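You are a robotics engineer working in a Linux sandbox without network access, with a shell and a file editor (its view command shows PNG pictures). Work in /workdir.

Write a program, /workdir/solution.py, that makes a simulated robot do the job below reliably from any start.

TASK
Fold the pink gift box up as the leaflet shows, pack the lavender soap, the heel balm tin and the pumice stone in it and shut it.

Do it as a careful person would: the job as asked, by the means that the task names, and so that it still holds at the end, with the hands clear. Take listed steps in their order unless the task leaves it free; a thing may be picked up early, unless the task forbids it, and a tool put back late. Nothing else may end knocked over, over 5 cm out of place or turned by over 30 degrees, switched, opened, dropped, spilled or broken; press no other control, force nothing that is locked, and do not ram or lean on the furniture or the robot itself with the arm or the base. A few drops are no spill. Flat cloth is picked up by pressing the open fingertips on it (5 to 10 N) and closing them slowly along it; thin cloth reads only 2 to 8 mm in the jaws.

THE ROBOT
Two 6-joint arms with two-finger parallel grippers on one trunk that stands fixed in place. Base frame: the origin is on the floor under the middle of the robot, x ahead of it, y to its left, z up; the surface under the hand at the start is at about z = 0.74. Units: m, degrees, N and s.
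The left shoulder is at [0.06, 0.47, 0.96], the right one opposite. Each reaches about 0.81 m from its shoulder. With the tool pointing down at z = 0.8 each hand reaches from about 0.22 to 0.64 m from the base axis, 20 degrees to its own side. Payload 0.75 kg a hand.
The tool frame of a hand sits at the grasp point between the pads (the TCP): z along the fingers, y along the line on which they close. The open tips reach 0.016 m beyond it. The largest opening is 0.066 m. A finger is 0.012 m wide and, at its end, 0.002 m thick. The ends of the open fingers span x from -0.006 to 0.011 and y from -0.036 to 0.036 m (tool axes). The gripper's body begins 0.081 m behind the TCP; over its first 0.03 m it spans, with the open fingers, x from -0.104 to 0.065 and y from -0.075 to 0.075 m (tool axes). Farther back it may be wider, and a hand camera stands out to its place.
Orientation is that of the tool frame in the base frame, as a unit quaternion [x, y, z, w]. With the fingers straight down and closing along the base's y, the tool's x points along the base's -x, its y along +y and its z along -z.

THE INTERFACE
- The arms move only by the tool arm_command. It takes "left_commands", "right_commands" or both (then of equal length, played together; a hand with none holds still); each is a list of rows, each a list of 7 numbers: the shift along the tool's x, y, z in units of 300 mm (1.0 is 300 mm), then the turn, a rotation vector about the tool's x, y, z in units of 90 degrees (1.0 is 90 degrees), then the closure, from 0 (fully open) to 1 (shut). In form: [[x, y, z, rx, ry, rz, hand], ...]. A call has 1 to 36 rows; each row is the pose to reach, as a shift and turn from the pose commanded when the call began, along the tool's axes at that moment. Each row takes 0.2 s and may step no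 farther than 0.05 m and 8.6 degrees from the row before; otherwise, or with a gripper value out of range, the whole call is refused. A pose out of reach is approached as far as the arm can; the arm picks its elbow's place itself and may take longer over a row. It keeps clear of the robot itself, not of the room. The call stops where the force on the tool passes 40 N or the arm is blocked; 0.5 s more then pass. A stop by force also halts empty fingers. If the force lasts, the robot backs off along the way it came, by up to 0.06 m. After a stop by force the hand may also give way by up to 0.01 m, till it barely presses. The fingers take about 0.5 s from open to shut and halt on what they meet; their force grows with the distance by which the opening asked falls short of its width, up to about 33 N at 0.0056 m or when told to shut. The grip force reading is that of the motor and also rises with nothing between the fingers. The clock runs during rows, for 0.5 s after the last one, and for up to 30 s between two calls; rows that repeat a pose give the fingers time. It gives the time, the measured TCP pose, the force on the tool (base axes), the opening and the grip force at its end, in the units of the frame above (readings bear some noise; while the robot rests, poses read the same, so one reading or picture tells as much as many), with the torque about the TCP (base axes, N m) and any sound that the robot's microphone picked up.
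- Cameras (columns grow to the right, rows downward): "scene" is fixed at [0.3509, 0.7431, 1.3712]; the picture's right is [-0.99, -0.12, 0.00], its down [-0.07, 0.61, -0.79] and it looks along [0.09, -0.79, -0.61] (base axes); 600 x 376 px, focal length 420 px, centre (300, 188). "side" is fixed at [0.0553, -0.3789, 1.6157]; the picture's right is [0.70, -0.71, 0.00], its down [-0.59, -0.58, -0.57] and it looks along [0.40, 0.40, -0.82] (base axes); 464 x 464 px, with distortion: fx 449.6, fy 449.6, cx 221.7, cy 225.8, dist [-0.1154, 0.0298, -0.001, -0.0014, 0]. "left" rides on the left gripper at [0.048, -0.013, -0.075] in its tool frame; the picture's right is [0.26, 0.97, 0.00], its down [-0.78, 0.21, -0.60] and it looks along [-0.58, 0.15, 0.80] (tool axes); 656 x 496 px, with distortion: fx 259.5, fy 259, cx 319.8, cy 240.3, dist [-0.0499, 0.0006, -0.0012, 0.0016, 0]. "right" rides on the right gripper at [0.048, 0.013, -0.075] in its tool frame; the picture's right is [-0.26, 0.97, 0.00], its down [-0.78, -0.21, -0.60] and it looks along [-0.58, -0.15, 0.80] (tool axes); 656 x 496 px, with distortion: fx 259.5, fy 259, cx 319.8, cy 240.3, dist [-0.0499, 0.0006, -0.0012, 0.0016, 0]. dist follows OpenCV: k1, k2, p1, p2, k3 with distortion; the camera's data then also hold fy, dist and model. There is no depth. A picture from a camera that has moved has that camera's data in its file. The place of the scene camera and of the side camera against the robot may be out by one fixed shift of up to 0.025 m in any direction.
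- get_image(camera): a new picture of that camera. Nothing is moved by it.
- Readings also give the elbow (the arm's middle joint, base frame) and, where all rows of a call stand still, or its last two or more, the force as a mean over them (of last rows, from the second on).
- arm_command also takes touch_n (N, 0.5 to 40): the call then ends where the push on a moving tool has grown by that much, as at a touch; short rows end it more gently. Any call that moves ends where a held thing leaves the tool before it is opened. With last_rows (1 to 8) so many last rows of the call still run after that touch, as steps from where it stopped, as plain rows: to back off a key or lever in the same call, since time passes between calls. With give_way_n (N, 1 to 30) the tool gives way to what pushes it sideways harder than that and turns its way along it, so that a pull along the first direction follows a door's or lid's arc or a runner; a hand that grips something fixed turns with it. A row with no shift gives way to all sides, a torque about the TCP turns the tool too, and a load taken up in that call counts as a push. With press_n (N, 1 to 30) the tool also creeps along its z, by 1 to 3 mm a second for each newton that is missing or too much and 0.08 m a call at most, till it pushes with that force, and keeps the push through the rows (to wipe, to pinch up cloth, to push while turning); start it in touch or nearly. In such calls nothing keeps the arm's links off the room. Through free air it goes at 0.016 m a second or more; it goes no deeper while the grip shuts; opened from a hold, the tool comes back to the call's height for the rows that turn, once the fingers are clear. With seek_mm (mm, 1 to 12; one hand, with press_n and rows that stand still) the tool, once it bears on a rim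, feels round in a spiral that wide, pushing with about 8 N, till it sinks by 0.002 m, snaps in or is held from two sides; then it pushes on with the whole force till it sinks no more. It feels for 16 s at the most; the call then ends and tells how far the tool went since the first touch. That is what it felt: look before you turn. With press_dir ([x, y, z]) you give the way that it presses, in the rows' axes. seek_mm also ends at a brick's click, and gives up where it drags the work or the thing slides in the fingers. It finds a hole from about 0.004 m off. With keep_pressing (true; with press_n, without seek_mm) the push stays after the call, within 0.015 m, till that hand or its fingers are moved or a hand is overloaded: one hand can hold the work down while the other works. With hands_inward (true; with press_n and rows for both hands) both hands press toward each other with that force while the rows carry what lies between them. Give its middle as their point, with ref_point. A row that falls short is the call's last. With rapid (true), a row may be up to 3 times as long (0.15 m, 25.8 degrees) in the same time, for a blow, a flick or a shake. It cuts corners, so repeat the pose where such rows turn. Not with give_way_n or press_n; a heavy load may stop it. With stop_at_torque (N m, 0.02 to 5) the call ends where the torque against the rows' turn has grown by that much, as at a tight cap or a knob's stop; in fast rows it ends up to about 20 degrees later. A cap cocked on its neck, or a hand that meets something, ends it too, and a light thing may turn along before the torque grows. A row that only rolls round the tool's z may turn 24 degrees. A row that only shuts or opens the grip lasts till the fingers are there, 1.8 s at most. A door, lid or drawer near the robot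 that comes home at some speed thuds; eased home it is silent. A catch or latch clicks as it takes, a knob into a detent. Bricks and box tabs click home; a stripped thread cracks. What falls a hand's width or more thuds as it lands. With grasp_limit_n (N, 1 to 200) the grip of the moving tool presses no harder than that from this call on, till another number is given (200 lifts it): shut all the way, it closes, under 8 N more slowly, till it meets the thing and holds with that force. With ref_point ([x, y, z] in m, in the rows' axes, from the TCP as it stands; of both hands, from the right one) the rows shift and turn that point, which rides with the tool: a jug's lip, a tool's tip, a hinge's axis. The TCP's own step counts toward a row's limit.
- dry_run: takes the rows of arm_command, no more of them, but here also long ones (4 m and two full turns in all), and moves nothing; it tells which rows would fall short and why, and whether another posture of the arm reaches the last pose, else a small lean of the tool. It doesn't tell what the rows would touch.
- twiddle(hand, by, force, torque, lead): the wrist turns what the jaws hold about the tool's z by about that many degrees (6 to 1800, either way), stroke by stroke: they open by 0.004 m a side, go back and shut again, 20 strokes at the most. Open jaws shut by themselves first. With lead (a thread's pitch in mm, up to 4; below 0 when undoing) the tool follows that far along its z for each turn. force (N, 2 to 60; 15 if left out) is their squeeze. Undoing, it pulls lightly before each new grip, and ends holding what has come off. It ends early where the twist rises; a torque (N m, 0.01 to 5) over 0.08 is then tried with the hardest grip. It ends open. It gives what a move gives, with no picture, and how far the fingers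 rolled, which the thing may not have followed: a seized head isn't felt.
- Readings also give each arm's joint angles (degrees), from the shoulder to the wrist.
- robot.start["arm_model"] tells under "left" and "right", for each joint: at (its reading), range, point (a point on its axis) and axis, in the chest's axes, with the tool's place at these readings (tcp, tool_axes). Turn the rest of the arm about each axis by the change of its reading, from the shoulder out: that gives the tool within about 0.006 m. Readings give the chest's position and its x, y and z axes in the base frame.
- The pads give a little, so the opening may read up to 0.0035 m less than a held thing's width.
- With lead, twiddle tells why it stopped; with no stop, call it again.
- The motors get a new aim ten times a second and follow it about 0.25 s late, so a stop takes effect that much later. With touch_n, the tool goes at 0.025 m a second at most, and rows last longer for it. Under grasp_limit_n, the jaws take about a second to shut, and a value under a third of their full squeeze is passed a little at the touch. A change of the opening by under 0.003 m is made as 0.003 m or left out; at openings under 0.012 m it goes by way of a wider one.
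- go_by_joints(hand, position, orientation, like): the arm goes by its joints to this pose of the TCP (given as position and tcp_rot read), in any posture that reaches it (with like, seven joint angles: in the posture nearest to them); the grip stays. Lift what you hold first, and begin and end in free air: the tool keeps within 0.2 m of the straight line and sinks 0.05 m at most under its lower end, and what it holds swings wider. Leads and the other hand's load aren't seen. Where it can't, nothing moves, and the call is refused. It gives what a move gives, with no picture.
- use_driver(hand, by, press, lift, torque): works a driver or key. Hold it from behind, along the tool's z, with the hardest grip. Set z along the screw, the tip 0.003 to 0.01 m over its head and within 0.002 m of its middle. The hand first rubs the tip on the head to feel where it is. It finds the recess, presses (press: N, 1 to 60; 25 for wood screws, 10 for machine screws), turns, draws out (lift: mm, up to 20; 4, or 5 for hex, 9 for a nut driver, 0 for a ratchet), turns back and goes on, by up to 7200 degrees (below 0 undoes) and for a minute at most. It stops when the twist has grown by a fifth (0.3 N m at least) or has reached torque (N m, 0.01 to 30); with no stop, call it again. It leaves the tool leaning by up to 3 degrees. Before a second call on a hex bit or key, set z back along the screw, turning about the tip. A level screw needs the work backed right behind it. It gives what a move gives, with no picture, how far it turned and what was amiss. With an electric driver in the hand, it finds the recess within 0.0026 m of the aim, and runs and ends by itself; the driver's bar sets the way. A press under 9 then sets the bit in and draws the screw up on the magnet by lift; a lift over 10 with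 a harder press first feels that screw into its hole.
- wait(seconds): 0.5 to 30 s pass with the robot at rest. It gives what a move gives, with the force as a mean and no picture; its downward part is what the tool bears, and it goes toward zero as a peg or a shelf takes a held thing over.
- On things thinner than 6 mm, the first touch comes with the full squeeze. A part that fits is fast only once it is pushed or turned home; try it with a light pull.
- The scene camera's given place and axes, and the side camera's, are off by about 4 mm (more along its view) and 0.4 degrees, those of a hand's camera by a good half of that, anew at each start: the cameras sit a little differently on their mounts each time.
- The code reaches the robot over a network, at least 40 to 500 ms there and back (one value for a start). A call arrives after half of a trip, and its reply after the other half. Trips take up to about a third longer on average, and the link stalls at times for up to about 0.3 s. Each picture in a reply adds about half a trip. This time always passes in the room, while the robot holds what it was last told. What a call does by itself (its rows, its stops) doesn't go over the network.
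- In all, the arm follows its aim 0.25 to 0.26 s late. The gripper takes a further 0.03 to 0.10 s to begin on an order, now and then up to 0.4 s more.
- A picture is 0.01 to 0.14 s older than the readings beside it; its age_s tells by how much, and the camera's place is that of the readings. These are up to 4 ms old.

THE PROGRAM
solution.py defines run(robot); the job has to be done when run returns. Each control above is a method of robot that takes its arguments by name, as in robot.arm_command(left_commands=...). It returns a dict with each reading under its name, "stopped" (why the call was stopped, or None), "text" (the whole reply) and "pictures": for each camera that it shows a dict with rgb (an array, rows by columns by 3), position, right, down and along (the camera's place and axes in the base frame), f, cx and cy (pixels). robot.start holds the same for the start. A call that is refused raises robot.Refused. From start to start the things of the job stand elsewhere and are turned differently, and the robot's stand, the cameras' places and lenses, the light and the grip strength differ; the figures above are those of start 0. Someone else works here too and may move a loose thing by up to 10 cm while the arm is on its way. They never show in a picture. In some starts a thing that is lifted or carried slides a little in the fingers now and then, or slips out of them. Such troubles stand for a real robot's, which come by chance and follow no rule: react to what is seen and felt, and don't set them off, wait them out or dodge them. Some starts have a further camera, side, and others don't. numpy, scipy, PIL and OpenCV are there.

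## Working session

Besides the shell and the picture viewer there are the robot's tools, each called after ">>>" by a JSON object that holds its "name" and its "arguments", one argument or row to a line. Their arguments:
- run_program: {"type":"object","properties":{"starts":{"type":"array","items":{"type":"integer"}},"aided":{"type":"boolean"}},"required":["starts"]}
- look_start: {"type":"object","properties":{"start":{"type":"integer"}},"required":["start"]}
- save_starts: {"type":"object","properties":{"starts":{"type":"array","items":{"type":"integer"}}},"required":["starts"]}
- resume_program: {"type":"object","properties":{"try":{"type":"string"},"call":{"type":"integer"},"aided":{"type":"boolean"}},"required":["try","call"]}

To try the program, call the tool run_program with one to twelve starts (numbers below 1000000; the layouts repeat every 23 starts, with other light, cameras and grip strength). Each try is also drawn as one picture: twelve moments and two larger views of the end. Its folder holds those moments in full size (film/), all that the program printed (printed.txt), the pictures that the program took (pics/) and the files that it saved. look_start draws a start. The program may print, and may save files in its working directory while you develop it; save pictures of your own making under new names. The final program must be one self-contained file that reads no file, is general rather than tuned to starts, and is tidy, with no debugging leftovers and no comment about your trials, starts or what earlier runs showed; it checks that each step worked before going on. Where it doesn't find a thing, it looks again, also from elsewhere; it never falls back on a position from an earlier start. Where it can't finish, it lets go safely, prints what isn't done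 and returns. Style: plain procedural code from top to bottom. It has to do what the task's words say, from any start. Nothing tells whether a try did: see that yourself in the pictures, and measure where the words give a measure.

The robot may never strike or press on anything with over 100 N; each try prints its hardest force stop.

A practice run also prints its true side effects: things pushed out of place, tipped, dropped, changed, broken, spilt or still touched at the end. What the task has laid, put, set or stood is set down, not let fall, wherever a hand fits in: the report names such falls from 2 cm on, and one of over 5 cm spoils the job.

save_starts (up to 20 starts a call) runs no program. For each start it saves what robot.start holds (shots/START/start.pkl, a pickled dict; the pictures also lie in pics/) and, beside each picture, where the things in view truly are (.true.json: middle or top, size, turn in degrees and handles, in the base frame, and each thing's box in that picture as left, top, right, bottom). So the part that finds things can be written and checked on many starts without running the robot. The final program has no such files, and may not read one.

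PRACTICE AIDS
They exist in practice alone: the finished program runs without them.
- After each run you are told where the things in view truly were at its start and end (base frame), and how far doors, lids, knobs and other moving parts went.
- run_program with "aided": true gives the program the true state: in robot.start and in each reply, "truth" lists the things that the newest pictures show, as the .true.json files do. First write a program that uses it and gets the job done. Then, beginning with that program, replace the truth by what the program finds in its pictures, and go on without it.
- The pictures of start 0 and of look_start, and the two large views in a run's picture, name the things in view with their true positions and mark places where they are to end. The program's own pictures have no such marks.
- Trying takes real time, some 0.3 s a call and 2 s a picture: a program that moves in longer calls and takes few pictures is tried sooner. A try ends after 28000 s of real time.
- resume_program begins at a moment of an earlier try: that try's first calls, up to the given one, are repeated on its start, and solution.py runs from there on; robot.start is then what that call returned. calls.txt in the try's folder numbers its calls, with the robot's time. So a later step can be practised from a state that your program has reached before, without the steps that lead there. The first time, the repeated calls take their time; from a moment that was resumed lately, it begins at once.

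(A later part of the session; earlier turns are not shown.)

```bash
cd /workdir && ls && cat off2.py && cat mk
```

```text
L
S
T
__pycache__
ca.py
cb.py
cc.py
draw.py
ed.py
fs.py
fs2.py
hook.py
hs.py
kin.py
lib2.py
log.txt
main.py
mk
model.py
mont.py
o21.txt
o3.txt
o6.txt
off.py
off2.py
old
ops.py
opt.py
opt2.py
p1_base.py
p2_vision.py
p3_ops.py
pics
runs
shots
solution.py
start0
t2.py
t3.py
t4.py
t5.py
t6.py
tg.py
tg2.py
tmpl.py
top.py
tv.py
v
vis0.py
"offline stand-in for the robot, with clearance checks: python3 off2.py START [steps]"
import sys,pickle,traceback
import main as M
from main import *
import vis0
from scipy.spatial import cKDTree
np.set_printoptions(linewidth=200,suppress=True,precision=1)
NRM=[1,0]
def boxpts(x0,x1,y0,y1,z0,z1,s=9):
    g=np.meshgrid(*[np.linspace(a,b,int(np.ceil((b-a)/s))+1) for a,b in ((x0,x1),(y0,y1),(z0,z1))]); P=np.stack([a.ravel() for a in g],1)
    return P[(np.isclose(P,[x0,y0,z0])|np.isclose(P,[x1,y1,z1])).any(1)]
BODY=np.vstack([boxpts(-25,25,-78,78,-97,-73),boxpts(-40,20,-28,28,-215,-97),boxpts(-118,-40,-25,25,-137,-95)])
def handpts(h,g):
    s=-1 if h=='left' else 1; F=[]
    for z in np.arange(16,-73,-6.):
        t=min(1,(16-z)/61); a=boxpts(1-29*t,10+18*t,g/2+5*t,g/2+2+27*t,z,z); F+=[a,a*[1,-1,1]]
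    return np.vstack([BODY,boxpts(20,65,s*13-13,s*13+13,-92,-72)]),np.vstack(F)
def jointpts(h,q):
    arm,R,t,P=arms[h],np.eye(3),ZERO,[]
    for p,a,c in zip(arm['point'],arm['axis'],q-arm['at']):
        P.append(R@p+t); s=rotation(a*c); R,t=R@s,t+R@(p-s@p)
    return P
def cardpts(shape=None):
    P=outline(present_shape() if shape is None else shape)[0]; out=[]
    for k in range(15):
        e=P[SAMPLE_PANEL==k]; c=e.mean(0); out+=[c+(e-c)*s for s in (1,.75,.5,.25)]
    return np.vstack(out)
def metrics(Q,card=None):
    m={}; W={}
    for h,(q,g) in Q.items():
        p,R,_=forward(h,q); b,f=[a@R.T+p for a in handpts(h,g)]; P=jointpts(h,q); k=h[0]; W[h]=A=np.vstack([b,f])
        m[k+'.reach']=606-np.linalg.norm(P[4]-P[1]); m[k+'.j5']=abs(np.degrees(q[4])); m[k+'.j46']=175-np.degrees(np.abs(q[[3,5]]).max()); m[k+'.j2']=70-np.degrees(q[1])
        m[k+'.table']=b[:,2].min()-740; m[k+'.platf']=np.linalg.norm(np.maximum(A[:,[0,2]]-[180,833],0),axis=1).min(); m[k+'.leaflet']=630-(A[(A@[-NRM[1],NRM[0],0]>(-40 if NRM[1]==0 else -330))&(A@[-NRM[1],NRM[0],0]<(900 if NRM[1]==0 else 140))]@[*NRM,-0.25]+185).max(initial=0)
        m[k+'.items']=np.linalg.norm(np.maximum(A[:,1:]-[-185,765],0),axis=1).min()
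        if card is not None:
            T=cKDTree(card); m[k+'.card']=T.query(b)[0].min(); m[k+'.arm']=T.query(np.linspace(P[2],P[4],20))[0].min()-35
    if len(W)==2: m['hands']=cKDTree(W['left']).query(W['right'])[0].min()
    return m
LIM={'reach':12,'j5':17,'j46':8,'j2':3,'table':20,'platf':20,'leaflet':20,'card':10,'hands':20,'items':8,'arm':20}
def where(): return [f'{f.name}:{f.lineno}' for f in traceback.extract_stack() if 'main.py' in f.filename and f.name not in('go','move','call','achieve','start_crease','stand_up')][-3:]
class Fake:
    Refused=KeyError
    def __init__(s,i):
        s.start=pickle.load(open(f'/workdir/shots/{i}/start.pkl','rb')); s.rep=dict(s.start,stopped=None,text=''); s.time=0; s.calls=0; s.pics=0; s.plans={}
    def put(s,h,q,g):
        p,R=forward(h,q)[:2]; s.rep.update({h+'_position':p/1000,h+'_tcp_rot':Rotation.from_matrix(R).as_quat(),h+'_joint angles':np.insert(np.degrees(q),2,0),h+'_gripper_width':max(g,s.thing())/1000})
    def thing(s):
        for f in traceback.extract_stack():
            if f.name=='carry': return s.width
        return 2
    def go_by_joints(s,hand,position,orientation,like): s.put(hand,np.radians(like)[JOINTS],66); return dict(s.rep)
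    def arm_command(s,**k):
        plans={}
        for h in HANDS:
            if h+'_commands' in k:
                r=np.vstack([np.zeros(7),k[h+'_commands']]); n=len(r)-1; s.plans[h]=s.plans[h]+s.plans[h][-1:]*40; plans[h],s.plans[h]=s.plans[h][:n],s.plans[h][n:]; s.put(h,plans[h][-1]['aim'],plans[h][-1]['grip'])
                if np.linalg.norm(np.diff(r[:,:3],axis=0),axis=1).max()>0.048/0.3: print('step too long',where(),h,np.linalg.norm(np.diff(r[:,:3],axis=0),axis=1)*300)
                rr=Rotation.from_rotvec(r[:,3:6]*np.pi/2); t=np.degrees((rr[:-1].inv()*rr[1:]).magnitude().max())
                if t>8.3: print('turn too long',t,where())
        worst={}; names=[f.name for f in traceback.extract_stack()]; card=cardpts() if box and 'shut' not in names and 'drag' not in names and 'slide' not in names else None
        for i in sorted(set(list(range(0,n,2))+[n-1])):
            for key,v in metrics({h:(plans[h][i]['aim'],plans[h][i]['grip']) if h in plans else (arms[h]['aim'],arms[h]['grip']) for h in HANDS},card).items():
                if key=='hands' or key[0] in [h[0] for h in plans]: worst[key]=min(worst.get(key,1e9),v)
        bad={k:round(v) for k,v in worst.items() if v<LIM[k.split('.')[-1]] and not ('carry' in names and 'items' in k)}
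        if bad: print('  tight',where(),bad)
        s.time+=n*.2+.8; s.calls+=1; return dict(s.rep,text='heard click' if 'lock_front' in names else '')
    def wait(s,seconds): s.time+=seconds; return dict(s.rep)
def offline(i,steps=None):
    f=Fake(i); T=vis0.truth(i); Rb,tb=vis0.boxpose(T); comp=M.compensate
    def compensate(h,path): f.plans[h]=comp(h,path); return f.plans[h]
    def look(*hands,bent=()): f.pics+=1+len(hands); f.time+=1
    n,d={3:((.731,.682),187),21:((.766,.643),261)}.get(i%23,((1,0),240)); NRM[:]=n
    def cal(): box.update(pose=np.r_[tb[:2]*1000,np.degrees(np.arctan2(Rb[1,0],Rb[0,0]))],angles=dict.fromkeys(HINGES,0.0),locked=[]); print('box',box['pose']); link['table']=np.array([[-n[0],-n[1],d]])
    G={k:np.r_[np.array(T.get(k,dict(centre=[.5,-.25]))['centre'][:2])*1000,T.get(k,dict(yaw=90))['yaw']] for k in GIFTS}; M.find_gifts=lambda pic:G; cr=M.carry; pack=M.pack; ds=M.drag
    def carry(hand,name,place,goal,closing):
        f.width=GIFTS[name]['size'][0]; cr(hand,name,place,goal,closing); G[name]=np.r_[goal[:2],np.degrees(np.arctan2(closing[1],closing[0]))-90]; print('    carried',hand,G[name],'tilt',np.degrees(np.arccos(-grasp_of(hand,name,place)[1][2,2])).round(),aimed(hand)[1][:,2]*57)
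    def fa(pic,layer,cell,h):
        g=grid(cell); return layer*((g@n>d)&np.all([np.linalg.norm(g-p[:2],axis=2)>32 for p in G.values()],0))
    def drag(goal): ds(goal); print('    dragged to',box['pose'])
    M.carry,M.from_above,M.drag=carry,fa,drag
    ach=M.achieve
    def achieve(what,*a):
        print(what,a[0]); ach(what,*a)
    M.compensate,M.look,M.calibrate,M.picture,M.pack,M.achieve=compensate,look,cal,lambda c:dict(pink=0,teal=1),pack,achieve
    for n in ('get_ready','make_room','fold_sides','fold_all_ears','fold_front','fold_lid','pack_gifts','shut_lid'):
        if steps and n not in steps and n!='get_ready': setattr(M,n,lambda:None)
    M.run(f); print('calls',f.calls,'time',round(f.time),'pics',f.pics)
if __name__=='__main__': offline(int(sys.argv[1]),sys.argv[2:])
#!/bin/bash
# ./mk [LAST] [RESUME] [VERBOSE] [ONCE]
cd /workdir; cat p1_base.py p2_vision.py p3_ops.py > main.py; python3 -m py_compile main.py
(cat main.py; echo; echo "LAST, RESUME, VERBOSE, ONCE = ${1:-99}, ${2:-None}, ${3:-[]}, ${4:-0}"; cat hook.py) > solution.py; python3 -m py_compile solution.py
```

```bash
cd /workdir && cat p1_base.py
```

```text
"""Folds the pink gift box as its leaflet shows, packs the three gifts in it and shuts it.

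Lengths are in mm, forces in N and angles in degrees; only joint angles are in radians.
The box frame lies under the middle of the box's floor, with y toward the lid and z up.
"Near" is the side at -x, which faces the robot while the box is worked on.

Card springs back, so each crease is first started by pinning its flap and tipping the
rest of the box, and then bent past its final angle with a fingertip.
"""
import cv2
import numpy as np
from scipy.optimize import least_squares
from scipy.spatial import ConvexHull
from scipy.spatial.transform import Rotation

X, Y, Z = np.eye(3)
ZERO = np.zeros(3)
TABLE = 740.0
HANDS = ('left', 'right')
OPEN = 66.0
TIP = np.array([5.5, 0.0, 16.0])    # middle of the fingertips in the tool frame
JOINTS = [0, 1, 3, 4, 5, 6]         # the joints that move
STIFFNESS = np.array([80, 190, 160, 25, 70, 10]) * 1000.0

link = {}     # the robot, its latest readings, what it has heard and what it has done
arms = {}     # for each hand: its model, calibration and present aim
box = {}      # pose (x, y, yaw) and hinge angles of the box, as last seen


class Trouble(Exception):
    """A step went wrong and may be tried again."""


class Stuck(Exception):
    """The job cannot be finished."""


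# ---------------------------------------------------------------- geometry

def sin(degrees):
    return np.sin(np.radians(degrees))


def cos(degrees):
    return np.cos(np.radians(degrees))


def rotation(vector):
    return cv2.Rodrigues(np.asarray(vector, float))[0]


def rotation_vector(R):
    return Rotation.from_matrix(R).as_rotvec()


def turn(axis, degrees):
    return rotation(axis * np.radians(degrees))


def heading(degrees):
    return np.array([cos(degrees), sin(degrees), 0.0])


def frame(z, y):
    """Tool orientation with the fingers along z that close along y."""
    z = z / np.linalg.norm(z)
    y = y - z * (y @ z)
    y = y / np.linalg.norm(y)
    return np.column_stack([np.cross(y, z), y, z])


def lean(tilt, toward, camera):
    """Tool pointing down, its wrist leaning toward one heading and its camera facing another."""
    return turn(heading(toward + 90), tilt) @ frame(-Z, heading(camera - 90))


def astride(u, tilt, sideways, sense):
    """Tool that closes along u, leaning outward along u by tilt and across it by sideways."""
    z = -sin(tilt) * u - cos(tilt) * Z
    y = sense * (cos(tilt) * u - sin(tilt) * Z)
    return frame(cos(sideways) * z - sin(sideways) * np.cross(Z, u), y)


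def low_corner(R, y=0.0):
    """The lower corner of the fingertip at y, in the tool frame."""
    return np.array([5.5 - 4.5 * np.clip(R[2, 0] * 10, -1, 1), y, 16.0])


def raised(u, angle):
    """Direction and inner normal of a panel that lay along u and is folded up by angle."""
    return cos(angle) * u + sin(angle) * Z, cos(angle) * Z - sin(angle) * u


# ---------------------------------------------------------------- the blank

def both_halves(half):
    return half + [(-x, y) for x, y in reversed(half)]


def cut_panels():
    """name: (parent, point on the hinge, outward direction, outline), all as in the flat blank."""
    panels = {
        'floor': (None, (0, 0), Y, both_halves([(91.5, -76.5), (91.5, 76.5)])),
        'front wall': ('floor', (0, -76.5), -Y, both_halves([(91.5, -124.7), (91.5, -76.5)])),
        'wall top': ('front wall', (0, -124.7), -Y, both_halves([(87, -131.4), (87, -124.7)])),
        'inner wall': ('wall top', (0, -131.4), -Y, both_halves(
            [(34, -177.5), (34, -180.5), (68, -180.5), (68, -177.5), (86.5, -177.5), (87, -131.4)])),
        'back wall': ('floor', (0, 76.5), Y, both_halves([(91.5, 76.5), (91.5, 124.5)])),
        'lid': ('back wall', (0, 124.5), Y, both_halves([(87, 124.5), (87, 267.4)])),
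        'flap': ('lid', (0, 267.4), Y, both_halves([(81.3, 267.4), (71, 307.7)]))}
    for s, side in ((-1, 'near'), (1, 'far')):
        for name, parent, (x, y), u, outline in (
                ('side', 'floor', (91.5, 0), s * X,
                 [(91.5, -73.3), (139.6, -73.3), (139.6, 73.3), (91.5, 73.3)]),
                ('front ear', side + ' side', (117, -73.3), -Y,
                 [(95, -132.3), (127, -132.3), (138, -111.3), (139.5, -73.3), (95, -73.3)]),
                ('back ear', side + ' side', (117, 73.3), Y,
                 [(95, 73.3), (139.5, 73.3), (138, 108.7), (127, 127.7), (95, 127.7)]),
                ('wing', 'lid', (87, 200), s * X,
                 [(87, 129), (100, 135.7), (115, 150.7), (127, 175.7), (127, 245.7), (87, 260.7)])):
            panels[f'{side} {name}'] = (parent, (s * x, y), u, [(s * a, b) for a, b in outline])
    return {name: (parent, np.array([*hinge, 1.5]), u, np.array([(*p, 1.5) for p in outline]))
            for name, (parent, hinge, u, outline) in panels.items()}


def sample_outlines():
    """Points along all outlines: their panel, place and direction, and which are clear of corners."""
    samples = []
    for k, (_, _, _, outline) in enumerate(PANELS.values()):
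        for a, b in zip(outline, np.roll(outline, -1, axis=0)):
            length = np.linalg.norm(b - a)
            for s in np.arange(0, 1 - 1e-9, 1 / np.ceil(length / 6)):
                samples.append((k, a + s * (b - a), (b - a) / length, s > 0))
    return [np.array(column) for column in zip(*samples)]


PANELS = cut_panels()
HINGES = list(PANELS)[1:]
SAMPLE_PANEL, SAMPLE_PLACE, SAMPLE_ALONG, SAMPLE_USABLE = sample_outlines()


def panel_poses(angles):
    """Where each panel is in the box frame, for these hinge angles."""
    poses = {'floor': (np.eye(3), ZERO)}
    for name in HINGES:
        parent, hinge, u, _ = PANELS[name]
        R, t = poses[parent]
        fold = turn(np.array([u[1], -u[0], 0.0]), angles.get(name, 0.0))
        poses[name] = (R @ fold, R @ (hinge - fold @ hinge) + t)
    return poses


def box_frame():
    x, y, yaw = box['pose']
    return turn(Z, yaw), np.array([x, y, TABLE])


def in_box(point):
    R, t = box_frame()
    return R.T @ (point - t)


def on_table(points, pose):
    """Where points (x, y) of a box with this pose lie in the base frame."""
    return np.asarray(points) @ turn(Z, pose[2])[:2, :2].T + pose[:2]


def from_edge(places):
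    """How far places (x, y) lie inside the table's edge."""
    return -(places @ link['table'][:, :2].T + link['table'][:, 2]).max(-1)


# ---------------------------------------------------------------- the arms

def call(name, **arguments):
    try:
        reply = getattr(link['robot'], name)(**arguments)
    except link['robot'].Refused as refusal:
        raise Trouble(f'the robot refused: {refusal}')
    if 'left_position' in reply:
        link['readings'] = reply
    link['clicks'] += sum(line.count('click') for line in reply['text'].split('\n') if 'heard' in line)
    return reply


def connect(robot):
    link.update(robot=robot, readings=robot.start, clicks=0, done=set(), scene=(np.eye(3), ZERO))
    chest = np.array(robot.start['chest position'])
    for hand in HANDS:
        model = robot.start['arm_model'][hand]
        axis = np.array(model['axis'])[JOINTS]
        arms[hand] = dict(
            at=np.radians(model['at'])[JOINTS], limits=np.radians(model['range'])[JOINTS],
            point=(np.array(model['point'])[JOINTS] + chest) * 1000,
            axis=axis / np.linalg.norm(axis, axis=1)[:, None],
            tcp=(np.array(model['tcp']) + chest) * 1000,
            tool=Rotation.from_matrix(np.array(model['tool_axes']).T).as_matrix(),
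            offset=np.zeros(6), mount=np.zeros(6), grip=OPEN, push=ZERO, holding=False, unsure=True)
        arms[hand]['aim'] = joints(hand)


def forward(hand, q):
    """Place, orientation and Jacobian of the tool at these joint angles."""
    arm, R, t, points, axes = arms[hand], np.eye(3), ZERO, [], []
    for point, axis, change in zip(arm['point'], arm['axis'], q - arm['at']):
        points.append(R @ point + t)
        axes.append(R @ axis)
        step = rotation(axis * change)
        R, t = R @ step, t + R @ (point - step @ point)
    p, axes = R @ arm['tcp'] + t, np.array(axes)
    return p, R @ arm['tool'], np.vstack([np.cross(axes, p - np.array(points)).T, axes.T])


def inverse(hand, p, R, q):
    """Joint angles near q for this pose, and whether they reach it."""
    for _ in range(60):
        p1, R1, J = forward(hand, q)
        error = np.r_[p - p1, 200 * rotation_vector(R @ R1.T)]
        if np.linalg.norm(error) < 0.02:
            break
        J[3:] *= 200
        step = np.linalg.solve(J.T @ J + 10 * np.eye(6), J.T @ error)
        q = np.clip(q + step * min(1, 0.3 / np.abs(step).max()), *arms[hand]['limits'].T)
    return q, np.linalg.norm(error) < 0.5


def softness(hand, q):
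    """How far the joints sag under the arm's weight, and how far they trail when they move."""
    _, R, J = forward(hand, q)
    lever = (J[2] + np.cross(J[3:].T, -130 * R[:, 2])[:, 2]) / 100
    return (np.radians([0, 0.24, 0.2, 0.6, 0.7, 0] * lever),
            np.radians([0.22, 0, 0.2, 0.14, 0.18, 0.3] + [0, 0.147, 0.085, 0, 0, 0] * np.abs(lever)))


def shoulder(hand):
    return arms[hand]['point'][1]


def posture(hand, p, R):
    """Joint angles for this pose with the wrist bent downward, or None."""
    dx, dy, _ = p - shoulder(hand)
    swivel = np.arctan2(dy, dx) * np.sign(arms[hand]['axis'][0][2])
    for roll in (0, -2, 2):
        q, reached = inverse(hand, p, R, np.array([swivel, 0.6, 1.3, 0, 1.0, roll]))
        if reached and q[4] > 0:
            return q
    return None


def read_pose(hand):
    readings = link['readings']
    return (np.array(readings[hand + '_position']) * 1000,
            Rotation.from_quat(readings[hand + '_tcp_rot']).as_matrix())


def joints(hand):
    """Joint angles as the motors read them."""
    coarse = np.radians(link['readings'][hand + '_joint angles'])[JOINTS]
    return inverse(hand, *read_pose(hand), coarse)[0]


def tool(hand):
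    """Where the tool truly is."""
    return forward(hand, joints(hand) + arms[hand]['offset'])[:2]


def aimed(hand):
    return forward(hand, arms[hand]['aim'])[:2]


def opening(hand):
    return link['readings'][hand + '_gripper_width'] * 1000


def fingertip(hand, tip=TIP):
    """Where this point of the tool is in the box frame."""
    p, R = tool(hand)
    return in_box(p + R @ tip)


def waypoint(p=None, R=None, by=ZERO, grip=None, push=None, step=25, rows=1):
    """A pose, opening and push (base frame) to go to; what is left out stays as it was."""
    return dict(p=p, R=R, by=by, grip=grip, push=push, step=step, rows=rows)


def at(point, R, tip=TIP, push=None, **more):
    """A waypoint that puts the tool's point tip at a point of the box frame."""
    Rb, tb = box_frame()
    return waypoint(Rb @ (point - R @ tip) + tb, Rb @ R, push=None if push is None else Rb @ push, **more)


def interpolate(hand, way):
    """One pose, opening and push for each row of a way."""
    p0, R0 = aimed(hand)
    grip0, push0, path = arms[hand]['grip'], arms[hand]['push'], []
    for w in way:
        p, R, grip, push = (old if w[key] is None else w[key]
                            for key, old in (('p', p0), ('R', R0), ('grip', grip0), ('push', push0)))
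        p, twist = p + w['by'], rotation_vector(R0.T @ R)
        count = int(np.ceil(max(w['rows'], np.linalg.norm(push - push0) / 7, np.linalg.norm(p - p0) / w['step'],
                                np.degrees(np.linalg.norm(twist)) / 7)))
        for s in np.arange(1, count + 1) / count:
            path.append((p0 + s * (p - p0), R0 @ rotation(s * twist),
                         grip0 + s * (grip - grip0), push0 + s * (push - push0)))
        p0, R0, grip0, push0 = p, R, grip, push
    return path


def compensate(hand, path):
    """The commands that take the soft joints along a path, against sag, friction and the push."""
    arm = arms[hand]
    q, lag, (p0, R0), plan = arm['aim'], arm['lag'], arm['command'], []
    for p, R, grip, push in path:
        q1, reached = inverse(hand, p, R, q)
        if not reached:
            raise Trouble(f'the {hand} hand cannot reach {np.round(p)}')
        sag, friction = softness(hand, q1)
        lag = lag + (friction * np.sign(q1 - q) - lag) * (1 - np.exp(-np.abs(q1 - q) / np.radians(0.4)))
        q = q1
        strain = forward(hand, q)[2][:3].T @ push / STIFFNESS
        p1, R1, _ = forward(hand, q - arm['offset'] + sag + lag + strain)
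        twist = rotation_vector(R0.T @ R1)
        count = 1 + int(max(np.linalg.norm(p1 - p0) / 48, np.degrees(np.linalg.norm(twist)) / 8.3))
        plan += [dict(aim=q, lag=lag, grip=grip, push=push, command=(p0 + s * (p1 - p0), R0 @ rotation(s * twist)))
                 for s in np.arange(1, count + 1) / count]
        p0, R0 = p1, R1
    return plan


def as_row(hand, planned):
    (p0, R0), (p, R) = arms[hand]['command'], planned['command']
    closure = np.clip(1 - planned['grip'] / OPEN, 0, 1)
    return np.r_[R0.T @ (p - p0) / 300, rotation_vector(R0.T @ R) / (np.pi / 2), closure].tolist()


def move(ways):
    """Plays ways for one or both hands. It goes on if card that is not held slides out of the fingers."""
    plans = {hand: compensate(hand, interpolate(hand, ways.get(hand, [waypoint()]))) for hand in HANDS}
    count = max(len(plans[hand]) for hand in ways)
    plans = {hand: (plan + plan[-1:] * count)[:count] for hand, plan in plans.items()}
    first, stops = 0, 0
    while first < count:
        parts = {hand: plans[hand][first:first + 36] for hand in (HANDS if stops else ways)}
        rows = {hand + '_commands': [as_row(hand, row) for row in part] for hand, part in parts.items()}
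        stop = call('arm_command', **rows)['stopped']
        words = (stop or '').replace(':', ' ').split()
        done = min(int(words[words.index('row') + 1]) if 'row' in words else 36, count - first)
        for hand, part in parts.items():
            arms[hand].update(part[done - 1])
            arms[hand]['holding'] &= arms[hand]['grip'] == 0
        first += done
        if not stop:
            continue
        for hand in HANDS:
            q = joints(hand)
            arms[hand].update(command=forward(hand, q + softness(hand, q)[0])[:2], unsure=True)
        first, stops = first - 1, stops + 1
        if 'left the tool' not in stop or stops > 3 or any(arms[hand]['holding'] for hand in ways):
            for hand in HANDS:
                relax(hand)
            raise Trouble(stop)


def go(hand, *way):
    move({hand: way})


def grasp(hand, what, width=2.5, leeway=1.8):
    go(hand, waypoint(grip=0, rows=5), waypoint(rows=2))
    if abs(opening(hand) - width) > leeway:
        raise Trouble(f'the fingers missed the {what}')
    arms[hand]['holding'] = True


def relax(hand):
    """Aims at where the hand is."""
    arms[hand].update(aim=joints(hand) + arms[hand]['offset'], lag=np.zeros(6), push=ZERO)


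def settle(hand, within=2.0, times=2):
    """Nudges a free hand until it is where it is aimed."""
    arm = arms[hand]
    for _ in range(times):
        if np.linalg.norm(tool(hand)[0] - aimed(hand)[0]) < within:
            break
        error, friction = arm['aim'] - joints(hand) - arm['offset'], softness(hand, arm['aim'])[1]
        unstuck = np.where(arm['lag'] * error > 0, arm['lag'], friction * np.tanh(error / np.radians(0.2)))
        arm['lag'] = np.clip(unstuck + 0.6 * error, -friction - 0.01, friction + 0.01)
        go(hand, waypoint())


def swing(**targets):
    """Takes hands through free air to waypoints, joint by joint, so that no wrist winds up."""
    ways = {}
    for hand, target in targets.items():
        q0, q1 = arms[hand]['aim'], posture(hand, target['p'], target['R'])
        if q1 is None:
            raise Trouble(f'the {hand} hand cannot reach {np.round(target["p"])}')
        poses = [forward(hand, q)[:2] for q in np.linspace(q0, q1, 9)]
        count = sum(max(np.linalg.norm(p1 - p0) / 30, np.degrees(np.linalg.norm(rotation_vector(R0.T @ R1))) / 6.2)
                    for (p0, R0), (p1, R1) in zip(poses, poses[1:]))
        ways[hand] = [waypoint(*forward(hand, q)[:2], grip=target['grip'], push=ZERO, step=40)
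                      for q in np.linspace(q0, q1, int(count) + 2)[1:]] + [waypoint()]
    move(ways)


def jump(hand, target):
    """Goes to a waypoint with an absolute command, after which the commanded pose is known exactly."""
    arm = arms[hand]
    q = posture(hand, target['p'], target['R']) - arm['offset']
    sag = softness(hand, q)[0]
    p, R, _ = forward(hand, q + sag)
    call('go_by_joints', hand=hand, position=(p / 1000).tolist(),
         orientation=Rotation.from_matrix(R).as_quat().tolist(), like=np.insert(np.degrees(q), 2, 0).tolist())
    relax(hand)
    arm.update(command=(p, R), lag=q - joints(hand), unsure=False)


def lookout(hand, shift=ZERO):
    """The pose, clear of the other hand's work, from which a hand watches the box."""
    s = 1 if hand == 'left' else -1
    return waypoint(np.array([385, 20 + s * 240, TABLE + 240]) + shift, lean(12, s * 90, 180), grip=OPEN)


def park(*hands):
    swing(**{hand: lookout(hand) for hand in hands})
    for hand in hands:
        if arms[hand]['unsure']:
            jump(hand, lookout(hand))


def lift(*hands, by=100):
    move({hand: [waypoint(push=ZERO), waypoint(by=by * Z, step=20)] for hand in hands})


def back_off():
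    """Lets go of the card and draws both hands back and up."""
    ways = {}
    for hand in HANDS:
        relax(hand)
        p, R = aimed(hand)
        pinching = arms[hand]['grip'] < 1 < opening(hand)
        ways[hand] = [waypoint(grip=min(opening(hand) + 16, OPEN) if pinching else None, rows=4)]
        if p[2] < TABLE + 170:
            back = -40 * R[:, 2]
            ways[hand] += [waypoint(by=back, step=8), waypoint(by=max(TABLE + 150 - (p + back)[2], 0) * Z, step=15)]
    for hand in sorted(HANDS, key=lambda h: -aimed(h)[0][2]):
        try:
            go(hand, *ways[hand])
        except Trouble as trouble:
            print(f'Backing off: {trouble}')
```

```bash
cd /workdir && cat p2_vision.py
```

```text
# ---------------------------------------------------------------- pictures

def picture(camera):
    """A new picture without distortion: its camera's true pose and what its colours show."""
    shot = call('get_image', camera=camera)['pictures'][camera]
    f, centre = shot['f'], np.array([shot['cx'], shot['cy']])
    K = np.array([[f, 0, centre[0]], [0, shot.get('fy', f), centre[1]], [0, 0, 1]])
    rgb = cv2.undistort(np.ascontiguousarray(shot['rgb']), K, np.array(shot.get('dist', [0.0] * 5)), None,
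                        np.array([[f, 0, centre[0]], [0, f, centre[1]], [0, 0, 1]]))
    R = Rotation.from_matrix(np.column_stack([shot['right'], shot['down'], shot['along']])).as_matrix()
    t = np.array(shot['position']) * 1000
    pic = dict(camera=camera, f=f, centre=centre, **colours(rgb))
    if camera not in HANDS:
        return dict(pic, R=link['scene'][0] @ R, t=link['scene'][0] @ t + link['scene'][1])
    p0, R0 = read_pose(camera)
    pic.update(joints=joints(camera), seat=(R0.T @ R, R0.T @ (t - p0)))
    return on_hand(pic, arms[camera]['offset'], arms[camera]['mount'])


def on_hand(pic, offset, mount):
    """Places a hand's picture, for these joint offsets and this shift and turn of its camera."""
    p, R, _ = forward(pic['camera'], pic['joints'] + offset)
    return dict(pic, R=R @ rotation(mount[3:]) @ pic['seat'][0], t=p + R @ (pic['seat'][1] + mount[:3]))


def colours(rgb):
    """Sorts the pixels by colour, with the table as the reference for the camera's colour cast."""
    r, g, b = cv2.split(cv2.GaussianBlur(rgb.astype(np.float32), (0, 0), 0.7) + 8)
    redness, yellowness = np.log(r / g), np.log(g / b)
    table = (redness < -0.18) & (g > 60)
    light = 120.0
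    if table.mean() > 0.02:
        redness -= np.clip(np.median(redness[table]) + 0.39, -0.1, 0.15)
        yellowness -= np.clip(np.median(yellowness[table]) - 0.03, -0.1, 0.17)
        light = np.median(g[table])
    pink = (redness > 0.13) & (redness > yellowness * 2 + 0.15) & (yellowness > -0.2 - redness / 8) & (r > 70)
    green = (redness < -0.15) & (yellowness > 0.25)
    teal = (redness < -0.17) & ~green
    purple = (yellowness < -0.18) & ~pink & (b > 70)
    return dict(pink=pink, teal=teal, green=green, purple=purple, glare=(r > 250) & ~teal, dark=g < 0.55 * light,
                contrast=g * (np.exp(redness) - 1), evidence=pink.astype(np.float32) - teal,
                brightness=np.maximum(r, g))


def project(pic, points):
    q = (points - pic['t']) @ pic['R']
    return pic['f'] * q[..., :2] / np.maximum(q[..., 2:], 10) + pic['centre']


def edge_normals(pic, points, directions):
    along = project(pic, points + directions) - project(pic, points)
    return along[:, ::-1] * [1, -1] / (np.linalg.norm(along, axis=1)[:, None] + 1e-9)


def pick_pixels(layer, uv):
    return cv2.remap(layer.astype(np.float32), uv.astype(np.float32), None, cv2.INTER_LINEAR)


def grid(cell):
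    """The places (x, y) of a map of the table."""
    return np.dstack(np.mgrid[0:900:cell, -600:700:cell])


def from_above(pic, layer, cell, height):
    """A layer of a picture laid out on a level map."""
    points = np.insert(grid(cell), 2, height, axis=2)
    return pick_pixels(layer, project(pic, points)) * ((points - pic['t']) @ pic['R'][:, 2] > 10)


# ---------------------------------------------------------------- seeing the box
# A shape is the box's x, y, z, roll, pitch and yaw, followed by the angles of HINGES.

def present_shape():
    x, y, yaw = box['pose']
    return np.array([x, y, TABLE, 0, 0, yaw] + [box['angles'][name] for name in HINGES], float)


def shape_frame(shape):
    return rotation(np.radians([shape[3], shape[4], 0])) @ turn(Z, shape[5]), shape[:3]


def outline(shape):
    """The outline samples of a shape in the base frame, and their panels' orientations."""
    Rb, tb = shape_frame(shape)
    poses = panel_poses(dict(zip(HINGES, shape[6:]))).values()
    R = np.array([Rb @ R for R, _ in poses])[SAMPLE_PANEL]
    t = np.array([Rb @ t + tb for _, t in poses])[SAMPLE_PANEL]
    return np.einsum('nij,nj->ni', R, SAMPLE_PLACE) + t, R


def silhouette(size, uv):
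    mask = np.zeros(size, np.uint8)
    for k in range(len(PANELS)):
        cv2.fillPoly(mask, [np.int32(np.round(uv[SAMPLE_PANEL == k] * 8))], 1, shift=3)
    return mask


def match_edges(pic, points, R, width):
    """Pairs the samples on the silhouette with the pink-to-teal edges within width pixels of them."""
    uv = project(pic, points)
    normal = edge_normals(pic, points, np.einsum('nij,nj->ni', R, SAMPLE_ALONG))
    across = uv[:, None] + np.array([-3.0, 3.0])[:, None] * normal[:, None]
    without_slits = cv2.morphologyEx(silhouette(pic['pink'].shape, uv), cv2.MORPH_CLOSE, np.ones((7, 7), np.uint8))
    inside = pick_pixels(without_slits, across)
    sense = np.round(inside[:, 0] - inside[:, 1])
    normal = normal * sense[:, None]
    seen = (uv > 4).all(1) & (uv < np.array(pic['pink'].shape[::-1]) - 5).all(1)
    index = np.flatnonzero(SAMPLE_USABLE & (sense != 0) & seen & ((points - pic['t']) @ pic['R'][:, 2] > 40))
    if not len(index):
        return index, uv[index], normal[index], 0, 0
    uv, normal = uv[index], normal[index]
    half_thickness = np.abs(((project(pic, points[index] + R[index, :, 2]) - uv) * normal).sum(1))
    steps = np.arange(-width - 3, width + 3.1, 0.5)
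    line = uv[:, None] + (steps + half_thickness[:, None])[..., None] * normal[:, None]
    contrast, card, table = (pick_pixels(layer, line) for layer in
                             (pic['contrast'], pic['pink'] | pic['glare'], pic['teal']))
    drop = contrast[:, 3:-7] - contrast[:, 7:-3]
    merit = drop * (card[:, :-10] > 0.5) * (table[:, 10:] > 0.5) * np.exp(-(steps[5:-5] / width) ** 2 / 2)
    best = np.clip(merit.argmax(1), 1, merit.shape[1] - 2)
    before, peak, after = (drop[np.arange(len(best)), best + k] for k in (-1, 0, 1))
    off = steps[5:-5][best] + np.clip(0.25 * (before - after) / np.minimum(before - 2 * peak + after, -1e-3), -0.5, 0.5)
    found = merit.max(1) > 8
    fits = found & (np.abs(off) < 2)
    clear = ((card + table)[:, [len(steps) // 2 - 6, len(steps) // 2 + 6]] > 0.5).all(1)
    return index[found], (uv + off[:, None] * normal)[found], normal[found], fits.sum(), (fits | clear).sum()


def refine(pics, shape, spread, widths=(10, 6, 4, 3, 3), play=0.7):
    """Fits a shape to the edges in pictures. Each number may move by about its spread, and each
    picture by play pixels. Also gives how many edge samples fit, and their share of those in view."""
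    free = np.flatnonzero(spread)
    prior, shape = shape, shape.copy()
    firmness = np.r_[1 / spread[free], np.full(2 * len(pics), 1 / play)]
    for width in widths:
        points, R = outline(shape)
        nudged = [outline(shape + 0.01 * np.eye(len(shape))[k])[0] for k in free]
        A, b, fitting, visible = [], [], 0, 0
        for n, pic in enumerate(pics):
            index, target, normal, fits, clear = match_edges(pic, points, R, width)
            uv = project(pic, points[index])
            shifts = np.zeros((len(index), 2 * len(pics)))
            shifts[:, 2 * n:2 * n + 2] = normal
            slopes = [((project(pic, other[index]) - uv) * normal).sum(1) * 100 for other in nudged]
            A.append(np.column_stack(slopes + [shifts]))
            b.append(((target - uv) * normal).sum(1))
            fitting, visible = fitting + fits, visible + clear
        A, b = np.vstack(A), np.concatenate(b)
        pull = np.r_[(prior - shape)[free], np.zeros(2 * len(pics))] * firmness ** 2
        step = np.zeros(len(firmness))
        for scale in (width, width / 2, width / 4):
            weight = 0.5 / (1 + ((A @ step - b) / scale) ** 2)
            step = np.linalg.solve(A.T @ (A * weight[:, None]) + np.diag(firmness ** 2), A.T @ (b * weight) + pull)
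        shape[free] += step[:len(free)]
    return shape, fitting, fitting / max(visible, 1)


def search(pics, shape, reach, turns):
    """Slides and turns a shape over the table to where it covers most pink and least table."""
    cell, half = 4, 90
    maps = [from_above(pic, pic['evidence'], cell, TABLE) for pic in pics]
    too_far = np.linalg.norm(grid(cell) - shape[:2], axis=2) > reach
    best, most = shape, -np.inf
    for change in turns:
        trial = shape.copy()
        trial[5] = (shape[5] + change + 180) % 360 - 180
        points, total = outline(trial)[0], 0
        for pic, evidence in zip(pics, maps):
            rays = points - pic['t']
            shadow = pic['t'] + rays * ((TABLE - pic['t'][2]) / np.minimum(rays[:, 2], -20))[:, None]
            stencil = silhouette((2 * half + 1,) * 2, (shadow - shape[:3])[:, 1::-1] / cell + half)
            total = total + cv2.filter2D(evidence, -1, np.float32(stencil), borderType=cv2.BORDER_CONSTANT)
        total[too_far] = -np.inf
        k = total.argmax()
        if total.flat[k] > most:
            trial[:2] = grid(cell).reshape(-1, 2)[k]
            best, most = trial, total.flat[k]
    return best


def scan(pics, shape, hinge):
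    """Swings one hinge to where the shape covers most pink and least table."""
    k, best, most = 6 + HINGES.index(hinge), shape, -np.inf
    for angle in np.r_[shape[k], np.arange(-40 if 'ear' in hinge else 0, 116, 4.0)]:
        trial = shape.copy()
        trial[k] = angle
        points = outline(trial)[0]
        total = sum(pic['evidence'][silhouette(pic['pink'].shape, project(pic, points)) > 0].sum() for pic in pics)
        total -= 5 * abs(angle - shape[k])
        if total > most:
            best, most = trial, total
    return best


def look(*hands, bent=()):
    """Measures the box anew with the scene camera and these hands; bent names the hinges worked on."""
    pics = [picture(camera) for camera in ('scene', *hands)]
    last = present_shape()
    rigid = np.r_[8, 8, 0, 0, 0, 4, np.zeros(len(HINGES))]
    bent = [name for name in bent if name not in box['locked']]
    springy = [name for name in HINGES if name not in box['locked'] and abs(box['angles'][name]) > 4]
    supple = rigid + np.r_[np.zeros(6), [10 if name in bent else 1.5 * (name in springy) for name in HINGES]]
    fits = []
    for reach in (0, 200):
        shape = search(pics, last, reach, np.arange(-45, 46, 5)) if reach else last
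        shape = refine(pics, shape, rigid, (12, 8, 5))[0]
        for hinge in bent:
            shape = scan(pics, shape, hinge)
        fits.append(refine(pics, shape, supple))
        if fits[-1][1] > 40 and fits[-1][2] > 0.85:
            break
    shape, count, share = max(fits, key=lambda fit: fit[1])
    if count < 40 or share < 0.65:
        raise Trouble('the box is not seen clearly')
    box.update(pose=shape[[0, 1, 5]], angles=dict(zip(HINGES, shape[6:])))


def look_before_touching(*hands):
    before = box['pose']
    look(*hands)
    if np.abs(box['pose'] - before).max() > 12:
        raise Trouble('the box has been moved')


def survey(bent=()):
    """Measures the box from the lookouts, and from other places if it isn't seen well there."""
    park(*HANDS)
    for shift in (None, np.array([-50, 0, 40]), np.array([60, 40, -20])):
        try:
            if shift is not None:
                swing(left=lookout('left', shift), right=lookout('right', shift * [1, -1, 1]))
            return look(*HANDS, bent=bent if shift is None else (*bent, *HINGES))
        except Trouble as trouble:
            print(f'Looking again: {trouble}')
    raise Stuck('the box cannot be made out')


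# ---------------------------------------------------------------- calibration

def see_flat(pic, tilt):
    """The pose that the flat blank seems to have in one picture and the edges that fit it, or None."""
    shape = search([pic], present_shape(), 130, np.arange(-12, 13, 3))
    spread = np.r_[30, 30, 25, tilt, tilt, 5, np.zeros(len(HINGES))]
    shape, count, share = refine([pic], shape, spread, (20, 14, 8, 5, 3, 3, 3), play=0.01)
    if count < 30 or share < 0.82:
        return None
    index, target, normal, _, _ = match_edges(pic, *outline(shape), 3)
    return dict(pic=pic, pose=shape_frame(shape), points=SAMPLE_PLACE[index], target=target, normal=normal)


def find_mount(pics):
    """How far a hand's camera sits from its nominal place, judged by where it sees the open fingers."""
    corners = np.array([[16, 53.2, -20], [10, 33, 16], [-1, 32.8, 16], [-20.9, 39.7, -30]])
    samples = [((a + s * (b - a)) * [1, side, 1], (a - b) * [side, 1, side] / 50)
               for side in (-1, 1) for a, b, count in zip(corners, corners[1:], (10, 4, 10))
               for s in np.linspace(0.15, 0.85, count)]
    points, directions = map(np.array, zip(*samples))
    pic = dict(pics[0], R=pics[0]['seat'][0], t=pics[0]['seat'][1])
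    brightness, shift = np.mean([each['brightness'] for each in pics], axis=0), ZERO
    for width in (16, 12, 8, 5, 3):
        uv, normal = project(pic, points - shift), edge_normals(pic, points - shift, directions)
        steps = np.arange(-width - 1, width + 1.1, 0.25)
        profile = pick_pixels(brightness, uv[:, None] + steps[:, None] * normal[:, None])
        target = uv + steps[4:-4][(profile[:, 8:] - profile[:, :-8]).argmax(1)][:, None] * normal
        shift = least_squares(lambda m: np.r_[((project(pic, points - m) - target) * normal).sum(1), m / 2],
                              shift, loss='cauchy', f_scale=width / 4).x
    return shift


def solve_calibration(views, mounts):
    """Fits the blank's pose and each arm's joint offsets and camera mount to the edges seen.
    Gives each view's misfit in pixels."""
    prior = np.r_[box['pose'], np.ravel([np.r_[np.zeros(6), mounts[hand], ZERO] for hand in HANDS])]
    spread = np.r_[30, 30, 5, np.tile(np.r_[np.radians([0.9, 0.7, 0.8, 2.2, 2.2, 2.2]), [0.4] * 3, [0.004] * 3], 2)]

    def misfits(v):
        own, errors = dict(zip(HANDS, v[3:].reshape(2, 2, 6))), []
        for view in views:
            uv = project(on_hand(view['pic'], *own[view['pic']['camera']]),
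                         view['points'] @ turn(Z, v[2]).T + [v[0], v[1], TABLE])
            errors.append(((uv - view['target']) * view['normal']).sum(1))
        return errors

    def costs(u):
        errors = np.concatenate(misfits(prior + u * spread))
        return np.r_[errors / np.sqrt(9 + 4 * np.abs(errors)), u]

    v = prior + least_squares(costs, np.zeros(len(prior)), ftol=1e-4).x * spread
    box['pose'] = v[:3]
    for hand, (offset, mount) in zip(HANDS, v[3:].reshape(2, 2, 6)):
        arms[hand].update(aim=arms[hand]['aim'] + offset - arms[hand]['offset'], offset=offset, mount=mount)
    return [np.median(np.abs(errors)) for errors in misfits(v)]


def map_table(pics):
    """Notes the edges of the table top."""
    top = np.max([from_above(pic, pic['teal'] & ~pic['dark'], 4, TABLE) for pic in pics], axis=0) > 0.5
    top = cv2.morphologyEx(np.uint8(top), cv2.MORPH_OPEN, np.ones((7, 7)))
    _, labels, stats, _ = cv2.connectedComponentsWithStats(top)
    link['table'] = ConvexHull(grid(4)[(top > 0) & (stats[labels, cv2.CC_STAT_AREA] > 2500)]).equations


def calibrate():
    """Finds the flat blank and uses it as a target to calibrate both arms and the scene camera."""
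    box.update(pose=np.array([400.0, 0.0, 0.0]), angles=dict.fromkeys(HINGES, 0.0), locked=[])
    park(*HANDS)
    pics = [picture(camera) for camera in ('scene', *HANDS)]
    box['pose'] = search(pics, present_shape(), 400, np.arange(-180, 180, 5))[[0, 1, 5]]
    views, mounts, misfits, taken = [], dict.fromkeys(HANDS, ZERO), [], []
    for hand, s in (('left', 1), ('right', -1)):
        over, pics = np.array([min(box['pose'][0], 440), np.clip(box['pose'][1], -60, 60), TABLE]), []
        for target in (waypoint(over + [-20, s * 70, 150], lean(20, s * 124, 180 - s * 31)),
                       waypoint(over + [-30, s * 40, 100], lean(22, s * 104, s * 90)),
                       waypoint(over + [50, s * 90, 130], lean(17, s * 110, s * 100)),
                       waypoint(over + [-10, s * 50, 130], lean(20, s * 110, -s * 110)),
                       waypoint(over + [-90, s * 30, 120], lean(20, s * 120, 180)), lookout(hand)):
            if posture(hand, target['p'], target['R']) is None:
                continue
            swing(**{hand: target})
            pics.append(picture(hand))
            mounts[hand], view = find_mount(pics), see_flat(pics[-1], 4)
            if view:
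                views.append(view)
                misfits = solve_calibration(views, mounts)
        if sum(view['pic']['camera'] == hand for view in views) < 3:
            raise Trouble(f'the {hand} camera sees too little of the blank')
        taken += pics
    if max(misfits) > 1.8:
        del views[np.argmax(misfits)]
        if max(solve_calibration(views, mounts)) > 1.8:
            raise Trouble('the views of the blank disagree')
    link['scene'] = (np.eye(3), ZERO)
    view = see_flat(picture('scene'), 0.5)
    if not view:
        raise Trouble('the scene camera sees too little of the blank')
    (Rb, tb), (R, t) = box_frame(), view['pose']
    link['scene'] = (Rb @ R.T, tb - Rb @ R.T @ t)
    map_table([picture('scene')] + [on_hand(pic, arms[pic['camera']]['offset'], arms[pic['camera']]['mount']) for pic in taken])


# ---------------------------------------------------------------- seeing the gifts

GIFTS = {'heel balm tin': dict(size=(50, 50), spot=(-46, -18)),
         'pumice stone': dict(size=(41, 62), spot=(42, -19)),
         'lavender soap': dict(size=(46, 72), spot=(0, 35))}


def find_gifts(pic):
    """name: (x, y, heading of the long side) of each gift that lies in full view in a picture."""
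    cell = 2
    on_box = cv2.dilate(silhouette(pic['pink'].shape, project(pic, outline(present_shape())[0])), np.ones((9, 9))) > 0
    unlettered = cv2.morphologyEx(np.uint8(pic['green']), cv2.MORPH_CLOSE, np.ones((11, 11))) > 0
    other = ~(pic['teal'] | pic['pink'] | pic['dark']) | unlettered | pic['purple']
    footprints = np.minimum(*(from_above(pic, other, cell, TABLE + height) for height in (7, 20))) > 0.5
    green, purple, ground = (from_above(pic, layer, cell, TABLE + 16) > 0.5 for layer in
                             (pic['green'], pic['purple'], pic['teal'] | (pic['pink'] | pic['dark']) & on_box))
    disc = cv2.getStructuringElement(cv2.MORPH_ELLIPSE, (5, 5))
    parted = cv2.morphologyEx(np.uint8(footprints), cv2.MORPH_OPEN, disc)
    joined = cv2.morphologyEx(parted, cv2.MORPH_CLOSE, disc)
    gifts = {}
    for contour in [c for blobs in (parted, joined) for c in cv2.findContours(blobs, cv2.RETR_LIST, cv2.CHAIN_APPROX_NONE)[0]]:
        if not 1100 < -cv2.contourArea(contour, oriented=True) * cell ** 2 < 5000:
            continue
        blob = cv2.fillConvexPoly(np.zeros_like(parted), cv2.convexHull(contour), 1)
        ring = cv2.dilate(blob, disc, iterations=4) > cv2.dilate(blob, disc, iterations=2)
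        places = grid(cell)[blob > 0]
        axes = np.linalg.eigh(np.cov(places.T))[1]
        name = ('heel balm tin' if green[blob > 0].mean() > 0.3 else
                'lavender soap' if purple[blob > 0].mean() > 0.2 else 'pumice stone')
        misfit = np.abs(np.ptp(places @ axes, axis=0) - GIFTS[name]['size']).max()
        if ground[ring].mean() > 0.5 and misfit < gifts.get(name, (11,))[0]:
            gifts[name] = (misfit, np.r_[places.mean(0), np.degrees(np.arctan2(axes[1, 1], axes[0, 1]))])
    return {name: pose for name, (_, pose) in gifts.items()}
```

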